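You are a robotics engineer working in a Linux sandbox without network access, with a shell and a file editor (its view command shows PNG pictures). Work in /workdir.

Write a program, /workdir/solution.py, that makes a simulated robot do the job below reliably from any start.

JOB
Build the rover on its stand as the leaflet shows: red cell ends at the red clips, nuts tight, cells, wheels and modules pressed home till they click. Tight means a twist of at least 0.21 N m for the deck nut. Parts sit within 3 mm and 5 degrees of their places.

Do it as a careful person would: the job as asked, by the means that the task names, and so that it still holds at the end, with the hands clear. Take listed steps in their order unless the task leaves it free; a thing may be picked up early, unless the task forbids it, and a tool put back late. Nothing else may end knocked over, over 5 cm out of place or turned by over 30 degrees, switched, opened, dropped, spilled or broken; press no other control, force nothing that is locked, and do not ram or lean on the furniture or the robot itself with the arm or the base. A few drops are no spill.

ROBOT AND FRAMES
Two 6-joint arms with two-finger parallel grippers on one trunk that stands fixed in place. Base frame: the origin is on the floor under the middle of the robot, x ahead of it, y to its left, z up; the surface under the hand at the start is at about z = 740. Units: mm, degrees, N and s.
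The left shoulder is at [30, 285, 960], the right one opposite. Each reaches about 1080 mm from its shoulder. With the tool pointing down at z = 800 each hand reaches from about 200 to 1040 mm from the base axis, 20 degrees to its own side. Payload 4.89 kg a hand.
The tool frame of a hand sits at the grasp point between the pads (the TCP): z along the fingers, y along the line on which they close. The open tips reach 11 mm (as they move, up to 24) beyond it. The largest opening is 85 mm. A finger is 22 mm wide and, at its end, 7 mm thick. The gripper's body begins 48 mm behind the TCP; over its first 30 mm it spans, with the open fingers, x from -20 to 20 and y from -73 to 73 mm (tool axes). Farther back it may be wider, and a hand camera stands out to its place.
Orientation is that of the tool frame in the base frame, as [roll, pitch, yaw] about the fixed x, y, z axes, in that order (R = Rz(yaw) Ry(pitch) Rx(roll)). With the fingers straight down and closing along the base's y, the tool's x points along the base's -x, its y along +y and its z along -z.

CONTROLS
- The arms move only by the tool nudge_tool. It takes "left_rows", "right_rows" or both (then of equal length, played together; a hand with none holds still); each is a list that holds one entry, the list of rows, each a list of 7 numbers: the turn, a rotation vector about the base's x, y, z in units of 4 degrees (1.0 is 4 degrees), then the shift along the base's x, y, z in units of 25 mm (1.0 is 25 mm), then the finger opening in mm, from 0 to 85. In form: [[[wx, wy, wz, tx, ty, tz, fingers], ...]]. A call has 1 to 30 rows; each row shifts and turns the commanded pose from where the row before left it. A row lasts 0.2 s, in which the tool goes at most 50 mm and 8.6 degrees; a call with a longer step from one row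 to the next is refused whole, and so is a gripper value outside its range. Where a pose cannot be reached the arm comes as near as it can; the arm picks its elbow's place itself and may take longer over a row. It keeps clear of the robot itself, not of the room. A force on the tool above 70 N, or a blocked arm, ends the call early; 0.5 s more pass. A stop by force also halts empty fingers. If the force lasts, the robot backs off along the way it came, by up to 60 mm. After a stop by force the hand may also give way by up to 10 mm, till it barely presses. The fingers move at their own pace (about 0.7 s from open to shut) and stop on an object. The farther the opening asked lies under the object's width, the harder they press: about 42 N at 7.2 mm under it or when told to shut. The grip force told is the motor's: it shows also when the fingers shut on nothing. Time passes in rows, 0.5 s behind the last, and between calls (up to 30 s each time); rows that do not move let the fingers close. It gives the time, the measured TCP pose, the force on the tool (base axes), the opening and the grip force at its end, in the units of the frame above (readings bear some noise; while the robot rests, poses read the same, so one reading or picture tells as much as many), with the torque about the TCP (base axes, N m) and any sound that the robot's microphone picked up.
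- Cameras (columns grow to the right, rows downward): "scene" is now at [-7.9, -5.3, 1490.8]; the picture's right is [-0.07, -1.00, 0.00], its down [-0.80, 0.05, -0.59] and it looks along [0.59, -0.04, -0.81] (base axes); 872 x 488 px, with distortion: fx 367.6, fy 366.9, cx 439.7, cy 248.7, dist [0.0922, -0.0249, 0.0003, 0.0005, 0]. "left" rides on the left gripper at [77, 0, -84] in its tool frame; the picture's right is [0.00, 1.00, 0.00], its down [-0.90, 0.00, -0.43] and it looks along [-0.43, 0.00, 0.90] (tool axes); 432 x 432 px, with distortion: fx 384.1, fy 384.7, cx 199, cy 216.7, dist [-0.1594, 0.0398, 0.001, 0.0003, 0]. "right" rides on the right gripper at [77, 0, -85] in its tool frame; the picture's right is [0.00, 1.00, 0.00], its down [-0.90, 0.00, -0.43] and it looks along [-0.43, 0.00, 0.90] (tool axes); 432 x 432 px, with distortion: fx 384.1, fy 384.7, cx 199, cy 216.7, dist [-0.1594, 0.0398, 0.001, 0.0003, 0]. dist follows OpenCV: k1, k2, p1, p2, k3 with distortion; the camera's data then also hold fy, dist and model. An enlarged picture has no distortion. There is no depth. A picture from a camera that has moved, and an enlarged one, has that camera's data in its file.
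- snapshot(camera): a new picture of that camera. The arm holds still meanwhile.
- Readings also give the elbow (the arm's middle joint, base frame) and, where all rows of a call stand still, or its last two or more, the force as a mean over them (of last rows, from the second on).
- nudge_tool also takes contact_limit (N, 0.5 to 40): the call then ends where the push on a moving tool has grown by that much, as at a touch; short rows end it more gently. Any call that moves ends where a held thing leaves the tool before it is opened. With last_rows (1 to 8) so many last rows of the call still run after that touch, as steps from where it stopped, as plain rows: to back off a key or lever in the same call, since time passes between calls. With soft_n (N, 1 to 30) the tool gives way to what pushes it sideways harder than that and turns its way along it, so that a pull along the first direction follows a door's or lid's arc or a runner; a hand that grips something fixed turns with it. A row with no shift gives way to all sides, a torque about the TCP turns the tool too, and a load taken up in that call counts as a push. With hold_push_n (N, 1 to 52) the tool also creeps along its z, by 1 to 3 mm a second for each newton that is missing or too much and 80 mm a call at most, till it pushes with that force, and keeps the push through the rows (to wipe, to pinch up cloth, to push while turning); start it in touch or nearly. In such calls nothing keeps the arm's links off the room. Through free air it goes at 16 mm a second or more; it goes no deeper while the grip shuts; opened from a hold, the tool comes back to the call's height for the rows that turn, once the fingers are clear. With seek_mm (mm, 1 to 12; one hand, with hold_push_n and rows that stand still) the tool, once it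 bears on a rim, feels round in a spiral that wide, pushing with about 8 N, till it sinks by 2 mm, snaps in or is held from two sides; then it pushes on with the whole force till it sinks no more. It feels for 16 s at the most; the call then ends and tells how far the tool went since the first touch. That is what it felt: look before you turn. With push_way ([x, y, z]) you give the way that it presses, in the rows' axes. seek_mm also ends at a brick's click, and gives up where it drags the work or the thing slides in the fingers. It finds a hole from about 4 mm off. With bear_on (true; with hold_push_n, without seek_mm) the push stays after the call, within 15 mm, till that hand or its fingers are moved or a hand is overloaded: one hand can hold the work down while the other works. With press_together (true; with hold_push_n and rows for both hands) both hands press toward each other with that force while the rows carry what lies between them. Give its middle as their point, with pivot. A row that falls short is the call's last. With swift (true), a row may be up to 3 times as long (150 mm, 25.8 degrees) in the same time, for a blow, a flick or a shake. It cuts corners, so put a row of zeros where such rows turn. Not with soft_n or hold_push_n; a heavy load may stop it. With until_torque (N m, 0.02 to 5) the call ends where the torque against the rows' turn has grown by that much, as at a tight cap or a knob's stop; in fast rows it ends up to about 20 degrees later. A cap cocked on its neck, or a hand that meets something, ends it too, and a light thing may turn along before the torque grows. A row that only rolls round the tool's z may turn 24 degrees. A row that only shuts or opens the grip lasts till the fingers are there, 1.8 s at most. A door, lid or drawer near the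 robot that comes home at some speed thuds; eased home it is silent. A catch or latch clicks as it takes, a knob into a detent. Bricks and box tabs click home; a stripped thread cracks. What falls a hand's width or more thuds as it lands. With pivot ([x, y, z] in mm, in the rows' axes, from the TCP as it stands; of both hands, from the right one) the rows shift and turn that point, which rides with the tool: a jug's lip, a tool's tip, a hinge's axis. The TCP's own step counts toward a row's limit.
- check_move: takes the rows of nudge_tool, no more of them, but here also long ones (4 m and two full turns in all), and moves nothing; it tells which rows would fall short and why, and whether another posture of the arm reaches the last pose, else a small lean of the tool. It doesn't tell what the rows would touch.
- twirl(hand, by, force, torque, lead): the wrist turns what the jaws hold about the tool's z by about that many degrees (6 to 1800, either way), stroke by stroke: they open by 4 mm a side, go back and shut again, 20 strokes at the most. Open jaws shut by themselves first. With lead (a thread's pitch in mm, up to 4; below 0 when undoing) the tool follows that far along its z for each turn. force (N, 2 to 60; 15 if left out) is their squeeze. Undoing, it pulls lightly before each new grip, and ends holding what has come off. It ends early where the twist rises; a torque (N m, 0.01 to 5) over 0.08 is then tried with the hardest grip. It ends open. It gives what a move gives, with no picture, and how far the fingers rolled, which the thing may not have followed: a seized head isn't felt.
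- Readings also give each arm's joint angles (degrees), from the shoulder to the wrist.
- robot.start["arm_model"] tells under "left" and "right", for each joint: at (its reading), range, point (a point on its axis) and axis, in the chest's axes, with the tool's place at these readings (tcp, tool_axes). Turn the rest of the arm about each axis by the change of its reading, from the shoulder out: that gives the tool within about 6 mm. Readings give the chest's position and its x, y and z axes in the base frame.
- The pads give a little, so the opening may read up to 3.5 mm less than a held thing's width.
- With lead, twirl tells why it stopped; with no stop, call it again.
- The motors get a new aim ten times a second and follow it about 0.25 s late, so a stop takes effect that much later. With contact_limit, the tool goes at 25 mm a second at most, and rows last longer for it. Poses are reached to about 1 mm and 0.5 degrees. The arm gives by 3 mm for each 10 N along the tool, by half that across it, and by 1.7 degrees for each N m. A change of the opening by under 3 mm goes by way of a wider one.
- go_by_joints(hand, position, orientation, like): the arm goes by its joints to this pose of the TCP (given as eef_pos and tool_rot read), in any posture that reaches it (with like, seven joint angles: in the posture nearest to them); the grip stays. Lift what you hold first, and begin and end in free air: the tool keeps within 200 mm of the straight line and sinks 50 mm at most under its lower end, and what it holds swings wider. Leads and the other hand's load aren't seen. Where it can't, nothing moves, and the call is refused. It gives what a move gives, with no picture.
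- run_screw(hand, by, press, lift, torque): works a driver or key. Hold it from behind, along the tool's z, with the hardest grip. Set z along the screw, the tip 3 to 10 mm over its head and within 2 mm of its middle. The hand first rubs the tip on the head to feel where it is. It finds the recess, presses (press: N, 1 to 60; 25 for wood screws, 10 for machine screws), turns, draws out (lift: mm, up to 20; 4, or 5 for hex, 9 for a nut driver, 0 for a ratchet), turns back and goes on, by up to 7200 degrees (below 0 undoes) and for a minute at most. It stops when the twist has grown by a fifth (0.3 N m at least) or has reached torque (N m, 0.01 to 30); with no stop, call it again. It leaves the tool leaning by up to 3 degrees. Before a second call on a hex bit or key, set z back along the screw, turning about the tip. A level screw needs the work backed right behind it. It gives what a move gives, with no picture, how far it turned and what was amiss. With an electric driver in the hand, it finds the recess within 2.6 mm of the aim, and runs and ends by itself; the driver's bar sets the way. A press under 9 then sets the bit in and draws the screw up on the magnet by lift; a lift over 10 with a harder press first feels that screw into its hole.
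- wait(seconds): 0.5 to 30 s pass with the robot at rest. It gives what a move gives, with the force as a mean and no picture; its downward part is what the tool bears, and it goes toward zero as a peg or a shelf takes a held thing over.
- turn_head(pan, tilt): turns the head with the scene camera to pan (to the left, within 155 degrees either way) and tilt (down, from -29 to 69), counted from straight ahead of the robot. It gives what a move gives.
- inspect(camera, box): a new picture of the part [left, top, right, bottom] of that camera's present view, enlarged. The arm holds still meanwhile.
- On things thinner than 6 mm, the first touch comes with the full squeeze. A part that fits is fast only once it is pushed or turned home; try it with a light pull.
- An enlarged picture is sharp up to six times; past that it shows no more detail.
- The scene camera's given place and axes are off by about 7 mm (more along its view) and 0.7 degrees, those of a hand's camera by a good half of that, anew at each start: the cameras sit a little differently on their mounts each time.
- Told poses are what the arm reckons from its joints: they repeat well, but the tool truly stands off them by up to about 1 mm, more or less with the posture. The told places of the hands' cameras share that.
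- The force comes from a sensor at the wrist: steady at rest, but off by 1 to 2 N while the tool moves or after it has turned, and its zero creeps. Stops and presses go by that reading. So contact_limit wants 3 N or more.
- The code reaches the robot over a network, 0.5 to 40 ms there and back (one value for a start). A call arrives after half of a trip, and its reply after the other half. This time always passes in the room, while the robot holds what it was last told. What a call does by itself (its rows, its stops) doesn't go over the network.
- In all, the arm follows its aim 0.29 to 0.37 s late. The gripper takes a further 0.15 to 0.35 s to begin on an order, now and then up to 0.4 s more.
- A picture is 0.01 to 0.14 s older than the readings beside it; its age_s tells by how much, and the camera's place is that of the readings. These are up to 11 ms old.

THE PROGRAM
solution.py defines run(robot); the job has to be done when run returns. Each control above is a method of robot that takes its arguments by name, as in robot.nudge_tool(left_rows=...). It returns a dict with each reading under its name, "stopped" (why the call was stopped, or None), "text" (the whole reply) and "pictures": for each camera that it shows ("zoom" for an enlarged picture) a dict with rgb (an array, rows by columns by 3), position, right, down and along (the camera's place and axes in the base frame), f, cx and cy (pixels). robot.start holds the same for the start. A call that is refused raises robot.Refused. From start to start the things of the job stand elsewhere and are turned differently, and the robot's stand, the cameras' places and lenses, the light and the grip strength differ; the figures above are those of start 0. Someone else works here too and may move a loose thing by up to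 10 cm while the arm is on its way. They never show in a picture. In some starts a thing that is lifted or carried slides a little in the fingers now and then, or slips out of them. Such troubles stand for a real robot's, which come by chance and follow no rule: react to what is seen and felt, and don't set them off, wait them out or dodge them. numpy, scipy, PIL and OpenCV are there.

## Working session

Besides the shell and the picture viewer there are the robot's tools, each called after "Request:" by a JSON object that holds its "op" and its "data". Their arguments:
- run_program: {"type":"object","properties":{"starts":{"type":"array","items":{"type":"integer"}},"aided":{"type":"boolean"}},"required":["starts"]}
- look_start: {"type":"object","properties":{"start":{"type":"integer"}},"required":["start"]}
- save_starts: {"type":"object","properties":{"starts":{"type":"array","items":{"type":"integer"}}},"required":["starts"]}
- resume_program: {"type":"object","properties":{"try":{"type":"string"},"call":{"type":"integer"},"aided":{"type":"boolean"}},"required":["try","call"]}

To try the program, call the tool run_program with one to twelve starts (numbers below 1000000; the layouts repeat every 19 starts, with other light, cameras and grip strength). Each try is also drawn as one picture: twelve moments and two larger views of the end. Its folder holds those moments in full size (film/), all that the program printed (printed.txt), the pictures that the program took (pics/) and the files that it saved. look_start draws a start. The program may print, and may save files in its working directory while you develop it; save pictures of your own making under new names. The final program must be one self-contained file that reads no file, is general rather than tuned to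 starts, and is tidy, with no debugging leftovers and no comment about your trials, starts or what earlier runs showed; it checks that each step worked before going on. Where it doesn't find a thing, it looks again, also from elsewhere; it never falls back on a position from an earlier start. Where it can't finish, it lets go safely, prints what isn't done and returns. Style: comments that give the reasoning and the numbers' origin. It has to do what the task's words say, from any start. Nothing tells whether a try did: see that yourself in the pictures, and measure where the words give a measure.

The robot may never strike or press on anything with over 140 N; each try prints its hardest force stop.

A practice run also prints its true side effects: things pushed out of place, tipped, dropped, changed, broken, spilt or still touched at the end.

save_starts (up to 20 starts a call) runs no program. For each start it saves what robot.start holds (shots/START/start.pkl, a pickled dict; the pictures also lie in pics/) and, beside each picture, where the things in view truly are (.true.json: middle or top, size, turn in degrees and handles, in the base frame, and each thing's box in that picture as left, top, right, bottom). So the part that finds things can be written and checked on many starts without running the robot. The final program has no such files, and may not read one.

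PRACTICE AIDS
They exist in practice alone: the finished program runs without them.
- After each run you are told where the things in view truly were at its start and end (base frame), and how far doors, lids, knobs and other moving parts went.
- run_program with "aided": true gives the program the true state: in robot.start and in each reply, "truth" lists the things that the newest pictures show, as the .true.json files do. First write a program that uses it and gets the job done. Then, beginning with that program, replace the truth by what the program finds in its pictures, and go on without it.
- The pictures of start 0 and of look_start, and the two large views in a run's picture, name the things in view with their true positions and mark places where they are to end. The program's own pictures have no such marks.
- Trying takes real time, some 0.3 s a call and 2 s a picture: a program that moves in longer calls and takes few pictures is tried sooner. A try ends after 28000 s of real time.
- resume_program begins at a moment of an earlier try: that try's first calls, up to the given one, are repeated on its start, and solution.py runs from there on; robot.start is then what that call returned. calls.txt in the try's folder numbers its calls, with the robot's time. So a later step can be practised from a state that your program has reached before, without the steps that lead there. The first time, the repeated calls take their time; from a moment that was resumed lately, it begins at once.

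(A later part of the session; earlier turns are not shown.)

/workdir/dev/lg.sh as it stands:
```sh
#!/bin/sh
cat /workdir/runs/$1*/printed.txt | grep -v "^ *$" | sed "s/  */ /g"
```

```bash
cd /workdir; sh dev/lg.sh 025_start35 | sed -n 276,336p | cut -c1-260; echo; sh dev/lg.sh 025_start8 | awk '/controller/ && !f {f=1} f' | cut -c1-220 | head -80
```

```text
[803 1655s c414] ==== deck
[803 1656s c414] plan deck 0.5s cost 4.9 right w54 o70 lean 1/0 yaw 90/0 mid [ 0. 0. 11.] slide [0. 0. 0.]
[812 1669s c418] v61 measure deck True 0.66 at [ 98.9 -271.2 -16.6] moved [-1. 0.8 -1.4] tipped 0.53
[812 1669s c418] plan deck 0.3s cost 5.0 right w54 o70 lean 1/0 yaw 90/0 mid [ 0. 0. 11.] slide [0. 0. 0.]
[828 1691s c424] PRINT deck: STAGED DROP at [ 1. 0. 57.] 
[834 1702s c429] v62 search 3.9s MISSING ['deck']
[844 1724s c433] v64 search 9.5s MISSING ['deck']
[860 1739s c436] v65 search 1.8s MISSING ['deck']
[864 1749s c438] v66 search 5.8s MISSING ['deck']
[872 1761s c440] v67 search 3.6s MISSING ['deck']
[880 1767s c442] v68 search 0.0s MISSING ['deck']
[882 1771s c444] v69 search 0.0s MISSING ['deck']
[885 1774s c446] v70 search 0.0s MISSING ['deck']
[889 1779s c448] v71 search 0.0s MISSING ['deck']
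[891 1782s c450] v72 search 0.0s MISSING ['deck']
[893 1786s c452] v73 search 0.0s MISSING ['deck']
[902 1798s c455] v74 search 2.3s MISSING ['deck']
[906 1810s c457] v75 search 5.7s MISSING ['deck']
[914 1819s c459] v76 search 2.7s MISSING ['deck']
[927 1835s c462] v77 search 5.1s deck 0.58[ 0 -1 25] MISSING []
[927 1835s c462] plan deck 0.4s cost 5.0 left w54 o70 lean 1/0 yaw 1/0 mid [ 0. 0. 11.] slide [8. 8. 2.]
[935 1846s c465] v78 measure deck True 0.7 at [-0.4 -0.5 26.9] moved [-0.5 0.9 2.3] tipped 0.22
[935 1846s c465] plan deck 0.3s cost 5.0 left w54 o70 lean 0/0 yaw 0/0 mid [ 0. 0. 11.] slide [0. 0. 0.]
[948 1869s c472] v79 sight deck w 54.1 score 0.65 load moved [0.16 0.66 0.24] turned [ 0.1 -0. -0. ] rover [-0.03 0.49 -0.02]
[949 1871s c473] trim 1 calls, aim [ 0.12 -0.06 28. ] left [-0.06 0.05 0.09 0.34 0.59 0.37]
[955 1879s c474] nudge cont=4 off [ 0.17 -0.37 1.03] F [ 0. -0.3 0.3] w 54.1 TOUCH :: 
[955 1879s c474] insert deck True off [ 0.17 -0.37 1.03]
[958 1885s c477] v80 inspect deck True 0.69 [ 0.2 -0.6 -0.1 0.2 -0.3 1.1]
[958 1885s c477] PRINT deck fitted at 958 s
[958 1885s c477] ==== nut
[958 1885s c477] plan nut 0.1s cost 4.9 right w28 o44 lean 0/0 yaw 0/0 mid [ 0. 0. 22.] slide [0. 0. 0.]
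[971 1896s c482] v81 measure nut True 0.79 at [ -13.2 -149. -23.7] moved [-0.2 0.1 -0. ] tipped 0.17
[971 1896s c482] plan nut 0.1s cost 4.2 right w28 o44 lean 0/0 yaw 0/0 mid [ 0. 0. 22.] slide [0. 0. 0.]
[985 1919s c490] PRINT nut: STAGED DROP at [67. 0. 56.] 
[992 1929s c495] v82 search 0.4s MISSING ['nut']
[999 1943s c499] v84 search 1.5s nut 0.49[74 0 33] MISSING []
[999 1943s c499] plan nut 0.2s cost 5.7 right w28 o44 lean 1/0 yaw 30/0 mid [ 0. 0. 22.] slide [0. 0. 0.]
[1008 1955s c502] v85 measure nut True 0.57 at [68.2 0.8 38. ] moved [-5.4 0.4 4.6] tipped 4.48
[1008 1955s c502] plan nut 0.1s cost 5.8 right w28 o44 lean 4/0 yaw 30/0 mid [-0. -0. 22.] slide [0. 0. 0.]
[1020 1991s c509] PRINT nut: the rover is not where it was
[1025 2013s c511] nudge F [1.3 0.6 3.9] w 25.5 None :: heard: thud, thud, thud, thud
[1029 2027s c513] nudge cont=8 F [0.8 0. 2. ] w 25.5 TOUCH :: 
[1029 2027s c513] PRINT nut: the right arm was stopped: stopped in row 2 (right hand): the force on the tool changed by as much as was asked; the commanded pose now lies on the row's line, as far along as the tool got
[1035 2040s c517] nudge cont=8 F [0. 0. 2.] w 25.5 TOUCH :: 
[1035 2040s c517] PRINT nut: the right arm was stopped: stopped in row 2 (right hand): the force on the tool changed by as much as was asked; the commanded pose now lies on the row's line, as far along as the tool got
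[1040 2051s c521] nudge cont=8 F [-0.4 0.2 1.5] w 25.5 TOUCH :: 
[1040 2051s c521] PRINT nut: the right arm was stopped: stopped in row 2 (right hand): the force on the tool changed by as much as was asked; the commanded pose now lies on the row's line, as far along as the tool got
[1046 2064s c525] nudge cont=8 F [-0.3 -0.5 1.5] w 25.5 TOUCH :: 
[1046 2064s c525] PRINT nut: the right arm was stopped: stopped in row 2 (right hand): the force on the tool changed by as much as was asked; the commanded pose now lies on the row's line, as far along as the tool got
[1051 2077s c529] nudge cont=8 F [-0.7 0.5 2. ] w 25.5 TOUCH :: 
[1051 2077s c529] PRINT nut: the right arm was stopped: stopped in row 2 (right hand): the force on the tool changed by as much as was asked; the commanded pose now lies on the row's line, as far along as the tool got
[1056 2093s c533] nudge cont=8 F [-0.3 0.2 2.3] w 25.5 TOUCH :: 
[1056 2093s c533] PRINT nut: the right arm was stopped: stopped in row 2 (right hand): the force on the tool changed by as much as was asked; the commanded pose now lies on the row's line, as far along as the tool got
[1056 2093s c533] PRINT FAILED no nut could be fitted
[1062 2106s c537] nudge cont=8 F [-0.4 0. 2.3] w 25.5 TOUCH :: 
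[1062 2106s c537] PRINT Giving up: the right arm was stopped: stopped in row 2 (right hand): the force on the tool changed by as much as was asked; the commanded pose now lies on the row's line, as far along as the tool got. Not done: nut, nut, wheel, wheel, w
[1067 2121s c541] nudge cont=8 F [-0.1 -0.2 2.1] w 25.5 TOUCH :: 
[1067 2121s c541] PRINT While clearing the hands: the right arm was stopped: stopped in row 2 (right hand): the force on the tool changed by as much as was asked; the commanded pose now lies on the row's line, as far along as the tool got
[1075 2142s c545] end
nut: the right arm was stopped: stopped in row 2 (right hand): the force on the tool changed by as much as was
nut: the right arm was stopped: stopped in row 2 (right hand): the force on the tool changed by as much as was

[76 186s c35] v13 search 17.3s deck 0.53[ 101 -271 -15] motor 0.59[-80 162 -22] motor 0.59[-135 162 -22] motor 0.58[ -80 -164 -21] motor 0.56[-136 -163 -21] cell 0.51[113 80 -22] cell 0.46[ 81 209 -23] controller 0.45[-9
[76 186s c35] ==== spacer
[100 223s c39] v14 measure spacer True 0.53 at [-212.3 149.7 -30.8] moved [0.7 0.2 1.5] tipped 1.7
[100 225s c39] plan spacer 1.4s cost 5.8 left w16 o32 lean 0/0 yaw 0/0 mid [ 0. 0. 23.] slide [0. 0. 0.]
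[106 234s c43] v15 measure spacer True 0.73 at [ 30.6 187.7 -20.9] moved [-0.5 -0.3 0.8] tipped 1.37
[106 235s c43] v15 measure cell True 0.52 at [ 78.2 209.4 -22. ] moved [-2.9 0. 0.8] tipped 0.04
[106 235s c43] plan spacer 0.3s cost 5.9 left w16 o32 lean 1/0 yaw 0/0 mid [ 0. 0. 23.] slide [0. 0. 0.]
[119 260s c50] v16 sight spacer w 14.8 score 0.34 load moved [-0.15 0.47 0.01] turned [-0. -0.6 0. ] rover [-0.05 0.03 -0.25]
[120 263s c51] trim 1 calls, aim [ 0.14 -0.2 48. ] left [-0.01 0.01 0.03 -0.18 0.1 -0.31]
[130 293s c53] insert spacer True off [ 0.33 -0.2 -0.8 ]
[133 299s c56] v17 inspect spacer True 0.33 [-0.3 -2.1 -0. -0. 0.1 0. ]
[133 299s c56] PRINT spacer fitted at 133 s
[133 299s c56] ==== spacer
[133 300s c56] plan spacer 0.9s cost 4.4 left w16 o32 lean 2/0 yaw 0/0 mid [ 0. 0. 23.] slide [0. 0. 0.]
[140 313s c60] v18 measure spacer True 0.55 at [-213.5 149.8 -31. ] moved [-0.8 0. -0.2] tipped 0.15
[140 313s c60] plan spacer 0.3s cost 4.4 left w16 o32 lean 0/0 yaw 0/0 mid [ 0. 0. 23.] slide [0. 0. 0.]
[151 336s c66] v19 sight spacer w 16.0 score 0.38 load moved [-0.02 0.58 0.02] turned [ 0. -1. 0.] rover [0.09 0.11 0.25]
[153 339s c67] trim 1 calls, aim [ 0.14 -0.2 48. ] left [-0.14 -0.04 0.22 0.41 -0.45 0.1 ]
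[155 346s c68] nudge cont=4 off [-0.27 -0.55 38.7 ] F [-0.5 -0.5 0.3] w 16.0 TOUCH :: 
[169 405s c69] nudge hold=8 seek=4 off [-3.27 -1.35 -4.8 ] F [ 1. 0.8 -0.1] w 16.0 stopped in row 8 (left hand): it sank and bears again, or is held from two sides :: the left tool went since the first touch: [-2.2, -1.3
[170 410s c70] insert spacer True off [-3.27 -1.35 -4.8 ]
[173 418s c73] v20 inspect spacer True 0.37 [ 0.2 -2.8 -0. -0.1 -0.2 -0.5]
[173 418s c73] PRINT spacer fitted at 173 s
[173 418s c73] ==== cell
[173 418s c73] plan cell 0.5s cost 6.8 left w18 o28 lean 0/0 yaw -25/90 mid [ 0. 0. 18.] slide [0. 0. 0.]
[179 429s c77] v21 measure cell True 0.61 at [112.3 78.8 -22.2] moved [-1.6 -2. -0.1] tipped 0.14
[179 430s c77] plan cell 0.5s cost 8.4 left w18 o24 lean 0/0 yaw -25/90 mid [ 0. 0. 18.] slide [0. 0. 0.]
[197 461s c86] v22 sight cell w 17.6 score 0.54 load moved [-0.73 -0.14 0.06] turned [ 0. 1.2 -0.4] rover [0.05 0.48 0.3 ]
[198 466s c87] trim 1 calls, aim [ 0.05 -0.08 18. ] left [ 0.08 0.05 0.07 -0.26 -0.18 0.27]
[201 474s c88] nudge cont=4 off [ 0.24 0.09 11.13] F [-0.3 -0.1 -0.6] w 17.6 TOUCH :: 
[204 486s c90] nudge cont=4 off [ 0.14 0.59 11.53] F [ 0.1 0.6 -0.4] w 17.6 TOUCH :: 
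[204 486s c90] probe aim [-0. 0.5 0. ] short 11.53
[207 500s c92] nudge cont=4 off [-0.16 -0.61 5.73] F [ 1. -0.2 -0.1] w 17.6 TOUCH :: 
[207 500s c92] probe aim [ 0. -0.5 -0. ] short 5.73
[210 510s c93] nudge hold=9 off [ 0.04 -0.71 0.73] F [-1.9 1. 5.2] w 17.6 None :: heard: snap
[211 514s c94] insert cell True off [ 0.14 -0.71 0.73]
[214 523s c96] PRINT cell fitted at 214 s
[214 523s c96] ==== cell
[214 523s c96] plan cell 0.1s cost 5.6 left w18 o34 lean 0/0 yaw 90/-90 mid [-0. 0. 20.] slide [0. 0. 0.]
[220 531s c100] v23 measure cell True 0.62 at [ 79.3 208.6 -21.2] moved [ 0.7 -1.4 0.8] tipped 2.09
[220 531s c100] plan cell 0.1s cost 4.8 left w18 o34 lean 2/0 yaw 92/-90 mid [-0. 0. 18.] slide [0. 0. 0.]
[236 569s c107] v24 sight cell w 17.6 score 0.72 load moved [ 0.31 -0.1 2.37] turned [ 0. -0.3 0.1] rover [-0.16 -0.19 0.18]
[238 577s c108] trim 1 calls, aim [ 0.05 -0.08 18. ] left [-0.07 -0.03 0.15 -0.14 -0.25 -0.12]
[241 592s c109] nudge cont=4 off [ 0.1 -0.11 5.12] F [ 0.3 -0.7 0. ] w 17.6 TOUCH :: 
[243 602s c110] nudge hold=9 off [ 0.1 -0.11 -0.08] F [-1.2 0.5 6.2] w 17.6 None :: heard: snap
[244 606s c111] insert cell True off [ 0.1 -0.11 -0.08]
[248 613s c113] PRINT cell fitted at 248 s
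[248 613s c113] ==== line sensor
[248 613s c113] plan line sensor 0.2s cost 3.9 left w56 o72 lean 0/0 yaw -123/0 mid [ 0. -0. 17.] slide [0. 0. 0.]
[253 623s c117] v25 measure line sensor True 0.64 at [-168.8 -55.1 -25.2] moved [1. 0.6 0.4] tipped 0.63
[253 623s c117] plan line sensor 0.1s cost 4.0 left w56 o72 lean 1/0 yaw -124/0 mid [ 0. 0. 17.] slide [0. 0. 0.]
[269 653s c123] PRINT line sensor: STAGED DROP at [-106. -1. 20.] 
[276 667s c129] v26 search 1.0s line sensor 0.47[-90 0 7]T MISSING []
[276 667s c129] plan line sensor 0.0s None
[276 667s c129] plan line sensor 0.1s None
[276 667s c129] plan line sensor 0.1s None
[276 667s c129] plan line sensor 0.1s None
[276 667s c129] plan line sensor 0.1s None
[276 667s c129] plan line sensor 0.3s cost 27.7 right w56 o72 lean 31/60 yaw -179/-60 mid [ 6. -0. 20.] slide [0. 0. 0.]
[276 667s c129] plan line sensor 0.0s None
[276 667s c129] plan line sensor 0.0s None
[276 667s c129] plan line sensor 0.0s None
[276 667s c129] plan line sensor 0.0s None
[276 667s c129] plan line sensor 0.0s None
[276 667s c129] plan line sensor 0.0s None
[276 668s c129] plan line sensor 0.1s cost 5.5 left w56 o72 lean 1/0 yaw 1/0 mid [-6. 0. 16.] slide [0. 0. 0.]
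[281 678s c132] v27 measure line sensor True 0.6 at [-90.1 -0.3 7.3] moved [-0.3 -0.5 -0.2] tipped 90.21
[281 679s c132] v27 measure controller True 0.4 at [-96.9 85.4 -20.2] moved [ 0.4 -0.5 0.9] tipped 1.41
[281 680s c132] plan line sensor 0.2s cost 5.1 left w56 o72 lean 0/0 yaw 1/0 mid [-6. -0. 16.] slide [0. 0. 0.]
[301 720s c139] nudge cont=4 F [ 0.1 -0.2 0.4] w 56.0 TOUCH :: 
[305 727s c142] v28 measure line sensor True 0.66 at [ -39.7 -278.8 -22.9] moved [ 0.2 1.1 -0.5] tipped 90.19
[305 727s c142] plan line sensor 0.0s None
[305 727s c142] plan line sensor 0.1s None
[305 727s c142] plan line sensor 0.1s None
[305 728s c142] plan line sensor 0.5s cost 19.7 left w56 o72 lean 30/60 yaw 180/60 mid [-0. 0. 20.] slide [0. 0. 0.]
[305 728s c142] plan line sensor 0.0s None
[305 728s c142] plan line sensor 0.0s None
[305 728s c142] plan line sensor 0.0s None
[305 728s c142] plan line sensor 0.0s None
[305 728s c142] plan line sensor 0.0s None
```

```bash
cd /workdir; sh dev/lg.sh 025_start36 | awk '/==== controller/ && !f {f=1} f' | cut -c1-220 | head -70; echo; echo START5;  sh dev/lg.sh 025_start5 | awk '/wheel: STAGED/ && !f {f=1} f' | cut -c1-260 | head -40
```

```text
[1006 1820s c496] ==== controller
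[1006 1820s c496] plan controller 0.1s cost 4.3 left w44 o60 lean 1/0 yaw 12/-180 mid [ 0. -0. 18.] slide [0. 0. 0.]
[1016 1833s c501] v78 measure controller True 0.43 at [-36.8 244.7 -20.3] moved [-0.5 -0.2 -0.1] tipped 1.02
[1016 1833s c501] plan controller 0.1s cost 3.7 left w44 o60 lean 1/0 yaw 12/-180 mid [ 0. -0. 18.] slide [0. 0. 0.]
[1034 1863s c507] nudge F [-2.6 -3.8 7.9] w 34.5 None :: heard: snap
[1034 1863s c507] PRINT controller: STAGED DROP at [ 1. 1. 51.] 
[1044 1883s c512] v79 search 3.7s MISSING ['controller']
[1053 1901s c516] v81 search 2.9s controller 0.42[-5 0 43] MISSING []
[1053 1901s c516] plan controller 0.1s cost 4.0 left w44 o60 lean 1/0 yaw 0/0 mid [-0. 0. 18.] slide [0. 0. 0.]
[1064 1916s c519] v82 measure controller True 0.52 at [ 0.8 0.4 36.5] moved [ 6. 0.2 -6.7] tipped 0.7
[1064 1916s c519] plan controller 0.2s cost 4.1 left w44 o60 lean 1/0 yaw 0/0 mid [-0. 0. 18.] slide [ 0. 45. 2.]
[1076 1931s c523] nudge F [-0.8 -9.7 -0.2] w 44.1 None :: heard: pop
[1081 1942s c527] PRINT controller: the rover is not where it was
[1093 1958s c531] nudge cont=4 F [-0.1 -0.1 0. ] w 44.1 TOUCH :: 
[1096 1964s c534] v84 measure controller True 0.52 at [ 0.3 -159.3 -20.1] moved [ 0.3 0.2 -0.6] tipped 0.54
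[1096 1964s c534] plan controller 0.1s cost 4.5 right w44 o60 lean 1/0 yaw 0/0 mid [-0. -0. 18.] slide [0. 0. 0.]
[1110 1977s c539] v85 measure controller True 0.52 at [ -0.5 -160.2 -20. ] moved [-0.9 -0.9 0.1] tipped 0.19
[1110 1977s c539] plan controller 0.1s cost 3.8 right w44 o60 lean 0/0 yaw 0/0 mid [-0. -0. 18.] slide [0. 0. 0.]
[1123 2000s c546] PRINT controller: the rover is not where it was
[1138 2021s c551] nudge cont=4 F [ 0.3 -0.3 0.5] w 44.1 TOUCH :: 
[1141 2026s c554] v87 measure controller True 0.52 at [ -0.7 -159.3 -20.1] moved [ 0.4 -0.1 -0. ] tipped 0.45
[1141 2027s c554] plan controller 0.4s cost 5.0 right w44 o60 lean 0/0 yaw 180/-180 mid [ 0. 0. 18.] slide [0. 0. 0.]
[1148 2034s c556] v88 measure controller True 0.23 at [ -0.4 -159.4 -20.2] moved [ 0.3 -0.2 -0.1] tipped 1.17
[1148 2034s c556] plan controller 0.1s cost 5.1 right w44 o60 lean 1/0 yaw 180/-180 mid [ 0. -0. 18.] slide [0. 0. 0.]
[1163 2056s c564] PRINT controller: the rover is not where it was
[1177 2078s c569] nudge cont=4 F [ 0.2 -0.3 0.2] w 44.1 TOUCH :: 
[1180 2083s c572] v90 measure controller True 0.24 at [ 0.2 -158.9 -20.2] moved [-0. -0.1 -0.3] tipped 0.98
[1180 2084s c572] plan controller 0.3s cost 5.4 left w44 o60 lean 1/0 yaw 0/0 mid [-0. 0. 18.] slide [0. 0. 0.]
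[1196 2100s c577] v91 measure controller True 0.53 at [ 0.6 -158. -20. ] moved [0.4 0.9 0.2] tipped 0.46
[1196 2100s c577] plan controller 0.1s cost 4.8 left w44 o60 lean 0/0 yaw 0/0 mid [-0. 0. 18.] slide [0. 0. 0.]
[1208 2119s c583] PRINT controller: the rover is not where it was
[1221 2138s c587] nudge cont=4 F [ 0.1 -0.1 0.4] w 44.1 TOUCH :: 
[1224 2143s c590] v93 measure controller True 0.52 at [ -0.1 -157.6 -20.1] moved [ 0.3 0.5 -0.2] tipped 0.51
[1224 2144s c590] plan controller 0.3s cost 5.9 left w44 o60 lean 1/0 yaw -180/-180 mid [ 0. 0. 18.] slide [0. 0. 0.]
[1231 2153s c592] v94 measure controller True 0.22 at [ 0.1 -157.8 -20.1] moved [ 0.2 -0.2 -0. ] tipped 1.29
[1231 2153s c592] plan controller 0.1s cost 6.0 left w44 o60 lean 1/0 yaw -180/-180 mid [ 0. 0. 18.] slide [0. 0. 0.]
[1245 2180s c600] PRINT controller: the rover is not where it was
[1262 2205s c604] nudge cont=4 F [ 0. -0.1 0.4] w 44.1 TOUCH :: 
[1266 2215s c607] v96 measure controller True 0.23 at [ -0.8 -157.5 -20.3] moved [-0.1 0.2 -0.1] tipped 0.68
[1266 2216s c607] plan controller 0.6s cost 6.6 right w56 o72 lean 1/0 yaw -89/-90 mid [-0. 0. 16.] slide [0. 0. 0.]
[1284 2238s c612] v97 measure controller True 0.5 at [ -1.6 -157.7 -19.9] moved [-0.9 -0.2 0.4] tipped 0.07
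[1284 2238s c612] plan controller 0.1s cost 5.9 right w56 o72 lean 0/0 yaw -89/-90 mid [ 0. 0. 16.] slide [0. 0. 0.]
[1296 2258s c618] PRINT controller: the rover is not where it was
[1308 2273s c622] nudge cont=4 F [ 0.1 -0.3 0.5] w 56.1 TOUCH :: 
[1312 2281s c625] v99 measure controller True 0.48 at [ -1.4 -157.2 -19.9] moved [ 0.4 -0.7 -0.3] tipped 0.11
[1312 2282s c625] plan controller 0.8s cost 5.9 right w56 o72 lean 0/0 yaw 90/90 mid [ 0. -0. 16.] slide [0. 0. 0.]
[1320 2295s c627] v100 measure controller True 0.46 at [ -1.3 -157.7 -19.9] moved [ 0.1 -0.5 0. ] tipped 0.24
[1320 2295s c627] plan controller 0.1s cost 5.9 right w56 o72 lean 0/0 yaw 90/90 mid [ 0. -0. 16.] slide [0. 0. 0.]
[1334 2321s c633] PRINT controller: the rover is not where it was
[1334 2321s c633] PRINT FAILED no controller could be fitted
[1355 2349s c638] nudge cont=4 F [-0.6 0.2 1. ] w 56.1 TOUCH :: 
[1359 2357s c641] v102 measure controller True 0.47 at [ -1.6 -157.2 -20. ] moved [-0. 0.5 -0.1] tipped 0.31
[1359 2357s c641] PRINT controller fitted at 1359 s
[1359 2357s c641] ==== beacon
[1368 2368s c645] v103 measure beacon True 0.44 at [-227. -108.9 -28.2] moved [-0.4 -0.3 0.5] tipped 0.23
[1368 2368s c645] plan beacon 0.2s cost 2.9 right w16 o32 lean 0/0 yaw 0/0 mid [-0. 0. 17.] slide [0. 0. 0.]
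[1370 2372s c647] v104 measure beacon True 0.53 at [-226.8 -108.6 -28.8] moved [ 0.3 0.3 -0.6] tipped 0.25
[1370 2372s c647] plan beacon 0.1s cost 2.9 right w16 o32 lean 0/0 yaw 0/0 mid [ 0. 0. 17.] slide [0. 0. 0.]
[1386 2394s c654] PRINT beacon: STAGED DROP at [93. -0. 53.] 
[1392 2403s c659] v105 search 1.8s MISSING ['beacon']
[1401 2419s c663] v107 search 1.9s MISSING ['beacon']
[1412 2431s c666] v108 search 0.7s MISSING ['beacon']
[1415 2436s c668] v109 search 0.1s MISSING ['beacon']
[1418 2439s c670] v110 search 0.3s MISSING ['beacon']
[1422 2445s c672] v111 search 0.0s MISSING ['beacon']
[1424 2448s c674] v112 search 0.0s MISSING ['beacon']
[1426 2452s c676] v113 search 0.0s MISSING ['beacon']
[1431 2457s c678] v114 search 0.0s MISSING ['beacon']
[1433 2460s c680] v115 search 0.0s MISSING ['beacon']
[1436 2464s c682] v116 search 0.0s MISSING ['beacon']

START5
[1117 2124s c568] PRINT wheel: STAGED DROP at [ -83. -176. 55.] 
[1125 2137s c573] v74 search 1.6s MISSING ['wheel']
[1132 2152s c577] v76 search 2.9s MISSING ['wheel']
[1146 2170s c581] v77 search 2.8s MISSING ['wheel']
[1152 2179s c584] v78 search 2.2s wheel 0.23[-319 230 -14]T MISSING []
[1152 2180s c584] plan wheel 0.2s cost 6.6 left w56 o72 lean 28/30 yaw -10/91 mid [ 0. 0. 14.] slide [0. 0. 0.]
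[1157 2186s c586] nudge F [ 1.7 -3.1 0.2] w 72.3 None :: left hand out of reach, approached as far as the arm can: row 2 (row 2: the arm would meet the robot's body; short by 15.0 mm and 0.0 degrees)
[1158 2187s c587] nudge cont=8 F [-0.2 0.1 0.2] w 72.3 None :: left hand out of reach, approached as far as the arm can: row 1 (row 1: the arm would meet the robot's body; short by 7.0 mm and 0.0 degrees)
[1158 2187s c587] PRINT wheel: the left arm fell short of its aim
[1167 2199s c594] v79 measure wheel True 0.28 at [-310.2 229.1 -13.3] moved [ 8.5 -0.5 1.1] tipped 62.78
[1167 2199s c594] plan wheel 0.5s cost 5.7 left w56 o72 lean 13/30 yaw -173/91 mid [ 0. 0. 14.] slide [0. 0. 0.]
[1173 2207s c596] v80 measure wheel False 0.28 at [-310.2 229.1 -13.3] moved [0. 0. 0.] tipped 62.78
[1173 2207s c596] PRINT wheel: the wheel is not where it was
[1185 2223s c602] v81 search 2.2s MISSING ['wheel']
[1195 2244s c606] v83 search 4.3s MISSING ['wheel']
[1211 2263s c610] v84 search 1.2s MISSING ['wheel']
[1216 2270s c613] v85 search 2.1s MISSING ['wheel']
[1222 2279s c616] v86 search 1.9s MISSING ['wheel']
[1229 2292s c619] v87 search 4.1s MISSING ['wheel']
[1238 2302s c622] v88 search 0.9s MISSING ['wheel']
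[1244 2315s c625] v89 search 4.2s MISSING ['wheel']
[1258 2333s c629] v90 search 3.1s MISSING ['wheel']
[1269 2349s c633] v91 search 1.3s wheel 0.27[-317 396 -14]T MISSING []
[1269 2349s c633] plan wheel 0.7s cost 7.8 left w56 o72 lean 38/30 yaw -171/91 mid [ 0. 0. 14.] slide [0. 0. 0.]
[1273 2354s c635] nudge F [-1.3 1.9 -0.3] w 85.1 None :: left hand out of reach, approached as far as the arm can: row 1 (row 1: the arm would meet the robot's body; short by 9.0 mm and 0.0 degrees)
[1274 2355s c636] nudge cont=8 F [-0.1 -0.2 0.3] w 85.1 None :: left hand out of reach, approached as far as the arm can: row 1 (row 1: the arm would meet the robot's body; short by 8.0 mm and 0.0 degrees)
[1274 2355s c636] PRINT wheel: the left arm fell short of its aim
[1280 2361s c640] nudge F [-0.4 -0.2 0. ] w 85.1 None :: left hand out of reach, approached as far as the arm can: row 3 (row 3: the arm would meet the robot's body; short by 6.0 mm and 0.0 degrees)
[1280 2362s c641] nudge F [-0.2 -0.3 0.1] w 85.1 None :: left hand out of reach, approached as far as the arm can: row 1 (row 1: the arm would meet the robot's body; short by 6.0 mm and 0.0 degrees)
[1280 2363s c642] v92 measure wheel True 0.22 at [-320.4 423.8 -13.1] moved [-4.2 27.8 1.2] tipped 88.18
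[1280 2370s c642] plan wheel 6.6s cost 13.9 left w56 o72 lean 40/30 yaw -164/91 mid [ 0. 0. 17.] slide [0. 0. 0.]
[1289 2379s c643] nudge F [-0.4 -0.1 -0.5] w 85.1 None :: left hand out of reach, approached as far as the arm can: row 1 (row 1: the arm would meet the robot's body; short by 7.0 mm and 0.0 degrees)
[1296 2390s c646] v93 measure wheel False 0.22 at [-320.4 423.8 -13.1] moved [0. 0. 0.] tipped 88.18
[1296 2390s c646] PRINT wheel: the wheel is not where it was
[1306 2402s c651] nudge F [1.4 1.8 0.8] w 85.1 None :: left hand out of reach, approached as far as the arm can: row 12 (row 12: the arm would meet the robot's body; short by 3.0 mm and 5.0 degrees)
[1306 2403s c652] nudge cont=8 F [-0.2 -0.1 0.2] w 85.1 stopped in row 1 (left hand): the arm was blocked (arm near the robot's body) :: stops so far: 1 | 
[1306 2403s c652] PRINT wheel: the left arm was stopped: stopped in row 1 (left hand): the arm was blocked (arm near the robot's body); the commanded pose is now the measured one
[1307 2404s c653] nudge F [ 0.1 -0.3 0.1] w 85.1 None :: stops so far: 1
[1308 2405s c654] nudge F [ 0.5 -0.3 0.1] w 85.1 None :: stops so far: 1
[1309 2406s c655] nudge F [ 0.3 -0.3 0.2] w 85.1 stopped in row 1 (left hand): the arm was blocked (arm near the robot's body) :: stops so far: 2 | 
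```

```bash
cd /workdir; grep -h "left the tool" runs/0{09,10,13,14,15,17,18,19}*/printed.txt | cut -c1-200; echo; grep -l "left the tool" runs/*/printed.txt; head -5 runs/019_start117/calls.txt | cut -c1-300; grep -n "left the tool" runs/019_*/calls.txt | cut -c1-300
```

```text
[2264 6736s c967]     nudge  F [-0.6 -0.5 -1.5] w 45.5 stopped in row 8 (left hand): the held thing left the tool :: 
[2264 6736s c967] PRINT wheel: the left arm was stopped: stopped in row 8 (left hand): the held thing left the tool; the commanded pose is now the measured one
wheel: the left arm was stopped: stopped in row 8 (left hand): the held thing left the tool; the commanded pos
[232 752s c85]     nudge  F [0.2 0.2 0.6] w 8.1 stopped in row 1 (left hand): the held thing left the tool :: 
[232 752s c85] PRINT cell: the left arm was stopped: stopped in row 1 (left hand): the held thing left the tool; the commanded pose is now the measured one
[440 1375s c196]     nudge  F [-0.3 -0.6 -0.1] w 9.9 stopped in row 1 (left hand): the held thing left the tool :: 
[440 1375s c196] PRINT motor: the left arm was stopped: stopped in row 1 (left hand): the held thing left the tool; the commanded pose is now the measured one
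[1359 3486s c590]     nudge  F [-0.1 -0.8 -0.5] w 46.5 stopped in row 11 (left hand): the held thing left the tool :: 
[1359 3486s c590] PRINT wheel: the left arm was stopped: stopped in row 11 (left hand): the held thing left the tool; the commanded pose is now the measured one
[406 537s c210]     nudge  F [-0.7 -0.3  0. ] w 9.6 stopped in row 3 (left hand): the held thing left the tool :: 
[406 537s c210] PRINT motor: the left arm was stopped: stopped in row 3 (left hand): the held thing left the tool; the commanded pose is now the measured one
motor: the left arm was stopped: stopped in row 3 (left hand): the held thing left the tool; the commanded pos
[137 214s c61]     nudge  F [ 0.4  0.3 -0.3] w 10.0 stopped in row 8 (left hand): the held thing left the tool :: 
[137 214s c61] PRINT motor: the left arm was stopped: stopped in row 8 (left hand): the held thing left the tool; the commanded pose is now the measured one
motor: the left arm was stopped: stopped in row 8 (left hand): the held thing left the tool; the commanded pos
[221 332s c110]     nudge  F [-0.1  0.1 -0.4] w 18.4 stopped in row 2 (left hand): the held thing left the tool :: 
[221 332s c110] PRINT motor: the left arm was stopped: stopped in row 2 (left hand): the held thing left the tool; the commanded pose is now the measured one
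motor: the left arm was stopped: stopped in row 2 (left hand): the held thing left the tool; the commanded pos
[882 1582s c412]     nudge  F [-0.8  2.5 -3.7] w 33.6 stopped in row 18 (left hand): the held thing left the tool :: 
[882 1582s c412] PRINT controller: the left arm was stopped: stopped in row 18 (left hand): the held thing left the tool; the commanded pose is now the measured one
controller: the left arm was stopped: stopped in row 18 (left hand): the held thing left the tool; the command
[408 738s c171]     nudge  F [ 0.1  0.3 -0.7] w 9.7 stopped in row 4 (left hand): the held thing left the tool :: 
[408 738s c171] PRINT motor: the left arm was stopped: stopped in row 4 (left hand): the held thing left the tool; the commanded pose is now the measured one
motor: the left arm was stopped: stopped in row 4 (left hand): the held thing left the tool; the commanded pos
cell: the left arm was stopped: stopped in row 10 (left hand): the held thing left the tool; the commanded pose is now the measured one
wheel: the left arm was stopped: stopped in row 10 (left hand): the held thing left the tool; the commanded pose is now the measured one
motor: the right arm was stopped: stopped in row 3 (right hand): the held thing left the tool; the commanded pose is now the measured one
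beacon: the right arm was stopped: stopped in row 5 (right hand): the held thing left the tool; the commanded pose is now the measured one
cell: the left arm was stopped: stopped in row 4 (left hand): the held thing left the tool; the commanded pose is now the measured one
cell: the right arm was stopped: stopped in row 1 (right hand): the held thing left the tool; the commanded pose is now the measured one

runs/014_start39/printed.txt
runs/014_start45/printed.txt
runs/015_start74/printed.txt
runs/017_start39/printed.txt
runs/017_start74/printed.txt
runs/018_start54/printed.txt
runs/018_start93/printed.txt
runs/019_start118/printed.txt
runs/019_start127/printed.txt
runs/019_start132/printed.txt
runs/019_start144/printed.txt
runs/025_start35/printed.txt
runs/025_start8/printed.txt
1 2.6 s nudge_tool
2 4.3 s nudge_tool
3 4.3 s snapshot
4 4.4 s inspect
5 8.2 s inspect
```

```bash
cd /workdir; cat dev/load.py; cat src/20_vision.py | sed -n 190,358p
```

```text
import glob, pickle, sys, time, json
sys.path.insert(0,'/workdir/dev')
for f in sorted(glob.glob('/workdir/src/*.py')): exec(compile(open(f).read(), f, 'exec'))
from view import sheet
np.set_printoptions(precision=2, suppress=True, linewidth=170, legacy="1.25")
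def overlay(view, solid, others=None, k=2, reach=1.0, alledges=False):
    im = cv2.resize(view.raw, None, fx=k, fy=k, interpolation=cv2.INTER_CUBIC)
    def dot(p,c): cv2.circle(im, tuple(int(round(x*16)) for x in (p+.5)*k-.5), 14, c, -1, cv2.LINE_AA, 4)
    if alledges:
        P,_,_ = solid.edges(view.eye, 3/view.scale(solid.poses[0,:3,3])); px = view.project(P)
        vis = solid.cast(view.eye, view.rays(px))[0] > np.linalg.norm(P-view.eye,axis=1)-.6
        for p in px[vis]: dot(p,(255,255,0))
        return im
    o = Outline(view, solid, reach, others)
    for p,a in zip(o.pixels,o.agreement()): dot(p, (0,255,0) if a>.3 else (255,0,255))
    return im
def fmt(T): return f"{T[:3,3]} r{turn_vector(T[:3,:3])}"
KIND={k.name:k for k in KINDS}
def log(*a): print(*a)
def view_of(d):
    T=d['told']; v=View(dict(right=T[:3,0],down=T[:3,1],along=T[:3,2],position=T[:3,3],f=d['f'],cx=d['centre'][0],cy=d['centre'][1],rgb=d['rgb']),inverse(T)@d['pose'],d['gains'],fingers(np.clip(d['width'],0,85)).at(d['tool']) if 'tool' in d else None)
    return v
def bench_from(d):
    s=d['before']; b=Bench(s['rover'],s['leaflet']); b.loose=[Part(KIND[n],p,c) for n,p,c in s['loose']]; b.fitted=[Part(KIND[n],p) for n,p in s['fitted']]; return b
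def views_of(run): return pickle.load(open(glob.glob(f'/workdir/runs/{run}*/views.pkl')[0],'rb'))
def crop(v,S,c,r,oth=None,size=150):
    px=patch(v,c,r,size/r); im=sample(v.raw,px).copy(); k=(px[0,1,0]-px[0,0,0])
    if S is not None:
        o=Outline(v,S,1,oth)
        for p,a in zip((o.pixels-px[0,0])/k,o.agreement()): cv2.circle(im,tuple(int(x) for x in p.round()),2,(0,255,0) if a>.3 else (255,0,255),-1)
    return im
        rows = np.arange(len(best))
        before, top, after = (strength[rows, best + k] for k in (-1, 0, 1))
        self.shift = steps[best] + np.clip(0.5 * (after - before) / np.maximum(2 * top - before - after, 1e-6), -1, 1)
        self.weight = clear[rows, best] * view.inside(self.pixels + self.shift[:, None] * self.normals, 2)

    def equations(self, pose, reach):
        """Weighted rows of "a twist of that pose moves each border to where it is seen"."""
        local, slope = apply(inverse(pose), self.points), self.slope @ pose[:3, :3]
        jacobian = np.hstack([np.radians(np.cross(local, slope)), slope])
        # Single borders are good to about 0.3 pixels or 0.1 mm, but neighbours err alike.
        error = 3 * np.hypot(0.3, 0.1 * self.scale)
        weight = self.weight / np.sqrt(1 + (self.shift / max(0.6, 0.4 * reach * self.scale)) ** 2) / error
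        return jacobian * weight[:, None], self.shift * weight

    def agreement(self):
        """How much of the expected outline is there, from 0 to about 0.8."""
        return self.weight * np.exp(-0.5 * (self.shift / np.hypot(0.9, 0.3 * self.scale)) ** 2)


def fit(views, solid, pose, spread, reaches=(4, 2.5, 1.5, 1, 0.7), others=None):
    """Move a solid from a guessed pose onto its outline in the views; give the pose and the match.

    spread is how far the guess may be off (turns, then shifts, in the pose's own axes) or a
    6 x 6 matrix that takes a twist to its size in such units.
    """
    guess, stiffness = pose, np.diag(1 / np.array(spread, float)) if np.ndim(spread) == 1 else spread
    for reach in reaches:
        outlines = [Outline(view, solid.at(pose), reach, others) for view in views]
        rows = [o.equations(pose, reach) for o in outlines] + [(stiffness, stiffness @ twist_between(pose, guess))]
        pose = twisted(pose, np.linalg.lstsq(*(np.concatenate(r) for r in zip(*rows)), rcond=None)[0])
    seen = np.concatenate([Outline(view, solid.at(pose), reaches[-1], others).agreement() for view in views])
    return pose, float(seen.sum() / (len(seen) + 5))


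def patch(view, point, radius, fineness):
    """A square grid of pixels round a point, with so many to the mm."""
    count = int(radius * fineness)
    steps = np.arange(-count, count + 1) * view.scale(point) / fineness
    return view.project(point) + np.stack(np.meshgrid(steps, steps), -1)


def in_sight(view, pixels, distance, others):
    """Which of these pixels are in the picture, with nothing known nearer than that distance."""
    free = view.inside(pixels)
    for solid in (others, view.hands):
        if solid is not None and len(solid):
            depth = solid.cast(view.eye, view.rays(pixels).reshape(-1, 3))[0].reshape(free.shape)
            free &= depth > distance
    return free


def drawn(view, solid, pixels):
    """The paint and the distance of the solid in each of these pixels."""
    rays = view.rays(pixels).reshape(-1, 3)
    depth, piece = solid.cast(view.eye, rays)
    paints = np.where(piece < 0, NOTHING, solid.paints[piece])
    metal = np.flatnonzero(paints == METAL)             # it looks white where it mirrors the ceiling
    paints[metal[solid.distances(view.eye + rays[metal] * depth[metal, None] + EZ).min(0) > 0.7]] = WHITE
    return paints.reshape(pixels.shape[:2]), depth.reshape(pixels.shape[:2])


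def rim(paints, width):
    """A band of that many pixels round what is drawn, one pixel off it."""
    inside = np.uint8(paints != NOTHING)
    return cv2.dilate(inside, np.ones((2 * width + 3,) * 2)) > cv2.dilate(inside, np.ones((3, 3)))


def shown(view, kind, pose, others):
    """The share of a part at that pose that the view would show."""
    pixels = patch(view, apply(pose, kind.middle), kind.radius, 12 / kind.radius)
    paints, depth = drawn(view, kind.solid.at(pose), pixels)
    return (in_sight(view, pixels, depth - 1, others) & (paints != NOTHING)).sum() / max(1, (paints != NOTHING).sum())


def colour_match(view, kind, pose, others):
    """From 0 to 1: each paint is where it should be, and the key paint ends where the part does."""
    middle = apply(pose, kind.middle)
    pixels = patch(view, middle, kind.radius + 5, min(1.5, 60 / kind.radius))
    paints, depth = drawn(view, kind.solid.at(pose), pixels)
    free = in_sight(view, pixels, np.where(paints == NOTHING, np.linalg.norm(middle - view.eye), depth - 1), others)
    due = np.array([(paints == p) & free for p in kind.paints])
    if due.sum() < 0.15 * (paints != NOTHING).sum():
        return 0.0
    met = due * np.array([sample(view.passing(p), pixels) for p in kind.paints])
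    # A paint that shows where another should is as wrong as one that is missing.
    stray = ~due * (due - met).sum(0) * np.array([sample(view.likeness(p), pixels) for p in kind.paints])
    areas = (due + stray).sum((1, 2))
    shares = np.sqrt(areas)                             # small paints count for more than their area
    found = (met.sum((1, 2)) / np.maximum(areas, 1)) @ shares / shares.sum()
    telling = sample(view.telling(kind.key), pixels)
    found *= ramp(telling[due.any(0)].mean(), -0.1, 0.3)    # only its lit third or so stands out from the table
    beyond = (sample(view.likeness(kind.key), pixels) * (0.3 + 0.7 * telling))[rim(paints, 3) & free]
    return float(found * (1 - (0.4 if kind.key == BLACK else 0.8) * beyond.sum() / (len(beyond) + 1)))


def guesses(view, kind, spot, slack, others):
    """Resting poses within slack of a spot on the floor that suit the colours best."""
    fineness = min(0.9, 28 / kind.radius)
    point = spot + EZ * min(kind.radius, 12)
    wide, narrow = (patch(view, point, kind.radius + 7 + extra, fineness) for extra in (slack, 0))
    free = in_sight(view, wide, np.linalg.norm(point - view.eye) + 10, others)
    blur = 0.3 * view.scale(point) / fineness
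    size, places = (fft.next_fast_len(len(wide), True),) * 2, len(wide) - len(narrow) + 1
    telling = {p: sample(view.telling(p), wide) * free for p in kind.paints}
    seen = {p: sample(cv2.GaussianBlur(view.likeness(p), (0, 0), blur), wide) * telling[p] for p in kind.paints}
    shade = sample(cv2.GaussianBlur(view.hsv[..., 2], (0, 0), blur), wide) / view.level
    borders = ramp(np.hypot(*np.gradient(shade)), 0.01, 0.06) * free
    # A paint counts for a pose where it is seen and against it where not.  The key paint counts
    # against it on the rim, and a change of shade for it on the borders between its paints.
    spectra = fft.rfft2(np.float32([2 * seen[p] - 0.8 * telling[p] for p in seen]
                                   + [-0.5 * seen[kind.key], borders - cv2.GaussianBlur(borders, (0, 0), 3)]), size)
    found, usual = [], 0
    for up in kind.ups:
        is_round = kind.axis is not None and abs(up @ kind.axis) > 0.5
        best = []
        for yaw in [0] if is_round else np.arange(0, 360, 6 if kind.radius > 60 else 15):
            pose = kind.resting(up, yaw, spot)
            paints = drawn(view, kind.solid.at(pose), narrow)[0]
            lines = cv2.morphologyEx(np.uint8(paints), cv2.MORPH_GRADIENT, cv2.getStructuringElement(cv2.MORPH_CROSS, (3, 3)))
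            stencils = fft.rfft2(np.float32([paints == p for p in seen] + [rim(paints, 2), lines > 0]), size)
            score = fft.irfft2((spectra * stencils.conj()).sum(0), size)[:places, :places]
            row, column = np.array(np.unravel_index(score.argmax(), score.shape)) + len(narrow) // 2
            best.append((score.max(), yaw, shifted(pose, view.on_level(wide[row, column], point[2]) - point)))
        first = max(best, key=lambda b: b[0])
        # A part that is nearly alike from both ends needs the opposite heading tried as well.
        back = [b for b in best if abs((b[1] - first[1]) % 360 - 180) < 40 and kind.ends_differ]
        found += [first] + ([max(back, key=lambda b: b[0])] if back else [])
        usual = usual or len(found)
    # The usual way up is always tried, and so are the three best of the others.
    found[usual:] = sorted(found[usual:], key=lambda b: -b[0])[:3]
    return [pose for top, _, pose in found if top > max(0, 0.6 * max(b[0] for b in found))]


def stiffness_of(pose, kind, spread):
    """The matrix for fit from a spread given in the axes that the pose is given in."""
    own = np.zeros((6, 6))
    own[:3, :3] = own[3:, 3:] = pose[:3, :3]
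    stiffness = own / np.array(spread)[:, None]
    return stiffness if kind.axis is None else np.vstack([stiffness, np.r_[kind.axis, 0, 0, 0]])


def resting_spread(pose, kind, tilt, lift):
    """For a part that lies on something: tilt and lift say how firmly."""
    return stiffness_of(pose, kind, (tilt, tilt, 10, 6, 6, lift))


def settle(views, kind, pose, others, spread, reaches=(4, 2.5, 1.5, 1, 0.7)):
    """Fit a part in the views; give its pose and a score that is about 0.3 to 0.7 if it is there."""
    pose, edges = fit(views, kind.solid, pose, spread, reaches, others)
    colours = [c for c in (colour_match(view, kind, pose, others) for view in views) if c > 0]
    return pose, edges * float(np.mean(colours or [0]))


def blobs(view, kind, others):
    """The pixels round which there is most of the kind's key paint, not counting known things."""
    shrink = 0.4 / view.fineness()
    like = view.likeness(kind.key) * view.telling(kind.key)
    if kind.key == WHITE:
        like = like + view.oddness() * (1 - view.over_mat)
    like = cv2.resize(like, None, None, shrink, shrink, cv2.INTER_AREA)
    pixels = (np.stack(np.meshgrid(*map(np.arange, like.shape[::-1])), -1) + 0.5) / shrink - 0.5
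    some = like > 0.1
    if some.any() and others:                           # a part may have dropped on the plate or the deck
        behind = drawn(view, others + view.hands, pixels[some][None])[0][0]
        like[some] *= np.isin(behind, (NOTHING, BLUE, ORANGE)) & (behind != kind.key)
    size = 0.4 * min(0.5 * kind.radius, 22)
    peaks = cv2.GaussianBlur(like, (0, 0), size) - 0.8 * cv2.GaussianBlur(like, (0, 0), 3 * size)
    top = (peaks == cv2.dilate(peaks, np.ones((2 * int(size) + 3,) * 2))) & (peaks > 0.025)
    return pixels[top][np.argsort(-peaks[top])]
```

```bash
cd /workdir; for r in 014_start39 014_start45 015_start74 017_start39 017_start74 018_start54 018_start93; do echo "== $r"; sh dev/lg.sh $r | grep -A6 -B3 "PRINT.*left the tool" | grep -E "measure|search|PRINT" | cut -c1-170 | head -16; done
```

```text
== 014_start39
[2258 6721s c965] PRINT wheel: the rover is not where it was
[2264 6736s c967] PRINT wheel: the left arm was stopped: stopped in row 8 (left hand): the held thing left the tool; the commanded pose is now the measured one
[2276 6760s c973] v106 measure wheel True 0.38 at [-174. 345.1 -22.3] moved [ 5.5 -7.7 1.4] tipped 1.68
[2276 6760s c973] v106 search 0.3s MISSING ['wheel']
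== 014_start45
[214 693s c77] v19 measure controller True 0.21 at [ 66.8 83.4 -19.8] moved [ 0.5 -0.4 0.7] tipped 2.39
[232 752s c85] PRINT cell: the left arm was stopped: stopped in row 1 (left hand): the held thing left the tool; the commanded pose is now the measured one
[240 779s c91] v20 measure cell True 0.62 at [ 59.5 246.2 -21.7] moved [-0.8 1.4 0.8] tipped 1.23
[240 779s c91] v20 search 0.0s MISSING ['cell']
[425 1349s c187] v29 measure motor True 0.6 at [-135. 163.7 -21. ] moved [-1. 2.3 -0.1] tipped 1.84
[440 1375s c196] PRINT motor: the left arm was stopped: stopped in row 1 (left hand): the held thing left the tool; the commanded pose is now the measured one
[454 1401s c202] v30 measure motor True 0.72 at [ -80.6 -162.2 -20.8] moved [-0.3 1.2 0.1] tipped 0.07
[454 1402s c202] v30 measure motor True 0.66 at [-135.7 -161.9 -21. ] moved [-0.1 1.4 0. ] tipped 0.85
[454 1402s c202] v30 measure beacon True 0.45 at [ -90.5 -102.8 -18.2] moved [0.2 0.2 0. ] tipped 0.26
[454 1403s c202] v30 search 0.3s MISSING ['motor']
[1341 3440s c582] v70 search 0.0s MISSING ['motor']
[1359 3486s c590] PRINT wheel: the left arm was stopped: stopped in row 11 (left hand): the held thing left the tool; the commanded pose is now the measured one
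[1373 3509s c596] v71 measure wheel True 0.51 at [-259.7 -198.8 -27.2] moved [ 0.6 -1.1 -0.7] tipped 13.58
[1373 3510s c596] v71 search 1.5s MISSING ['motor', 'wheel']
== 015_start74
[392 524s c202] v33 measure controller True 0.36 at [-42.5 243.3 -20.3] moved [ 1.1 0. -0. ] tipped 0.33
[406 537s c210] PRINT motor: the left arm was stopped: stopped in row 3 (left hand): the held thing left the tool; the commanded pose is now the measured one
[413 543s c215] v34 search 0.2s motor 0.60[-91 161 -21] MISSING []
[418 548s c217] v35 measure motor True 0.66 at [-90.7 162.1 -21.4] moved [ 0.2 0.7 -0.3] tipped 1.06
[418 549s c217] v35 measure motor True 0.51 at [-137.6 161.1 -20.9] moved [0.8 1.3 0.4] tipped 1.77
[418 550s c217] v35 measure controller True 0.31 at [-42.1 243.4 -20.3] moved [ 0.4 0.1 -0.1] tipped 0.66
== 017_start39
[126 198s c56] v16 measure wheel True 0.39 at [-68.5 235. -23.2] moved [3.3 1.4 0. ] tipped 0.72
[137 214s c61] PRINT motor: the left arm was stopped: stopped in row 8 (left hand): the held thing left the tool; the commanded pose is now the measured one
[145 225s c66] v17 search 0.2s motor 0.52[ -6 107 -21] MISSING []
[150 234s c69] v18 measure motor True 0.58 at [ -7.3 106.9 -21.2] moved [-0.8 -0.2 -0.2] tipped 0.77
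== 017_start74
[211 322s c105] v19 measure nut True 0.8 at [ 31.6 -84. -24. ] moved [0.2 0.8 0. ] tipped 0.02
[221 332s c110] PRINT motor: the left arm was stopped: stopped in row 2 (left hand): the held thing left the tool; the commanded pose is now the measured one
[235 343s c116] v20 search 0.3s nut 0.71[ 14 -82 -24] MISSING []
[240 349s c118] v21 measure nut True 0.8 at [ 13.1 -81.8 -23.9] moved [-0.6 0.1 0.2] tipped 0.97
[240 349s c118] v21 measure line sensor True 0.43 at [ -30.6 -138.8 -25.7] moved [ 0.2 0.4 -0.1] tipped 0.27
== 018_start54
[866 1561s c407] v55 measure controller True 0.48 at [-18.4 279.7 -20.4] moved [ 0.4 -0. -0.2] tipped 1.04
[882 1582s c412] PRINT controller: the left arm was stopped: stopped in row 18 (left hand): the held thing left the tool; the commanded pose is now the measured one
[890 1591s c416] v56 search 1.1s controller 0.41[ -8 140 -21] MISSING []
[896 1602s c419] v57 measure controller True 0.47 at [ -7.9 138.4 -20.1] moved [ 0.3 -1.2 1.1] tipped 1.27
== 018_start93
[397 722s c167] v32 measure controller True 0.37 at [-38.2 243.5 -20.3] moved [ 0.8 -0.7 0.7] tipped 0.43
[408 738s c171] PRINT motor: the left arm was stopped: stopped in row 4 (left hand): the held thing left the tool; the commanded pose is now the measured one
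[414 747s c175] v33 search 0.4s motor 0.60[-80 164 -22] MISSING []
[419 754s c177] v34 measure motor True 0.64 at [-79. 164.1 -21. ] moved [0.6 0.6 0.6] tipped 2.06
[419 754s c177] v34 measure motor True 0.46 at [-134.3 163.7 -20.9] moved [0.4 2.3 0.1] tipped 2.37
[419 755s c177] v34 measure controller True 0.44 at [-38.1 244.3 -20.4] moved [ 0.1 0.8 -0.1] tipped 1.0
```

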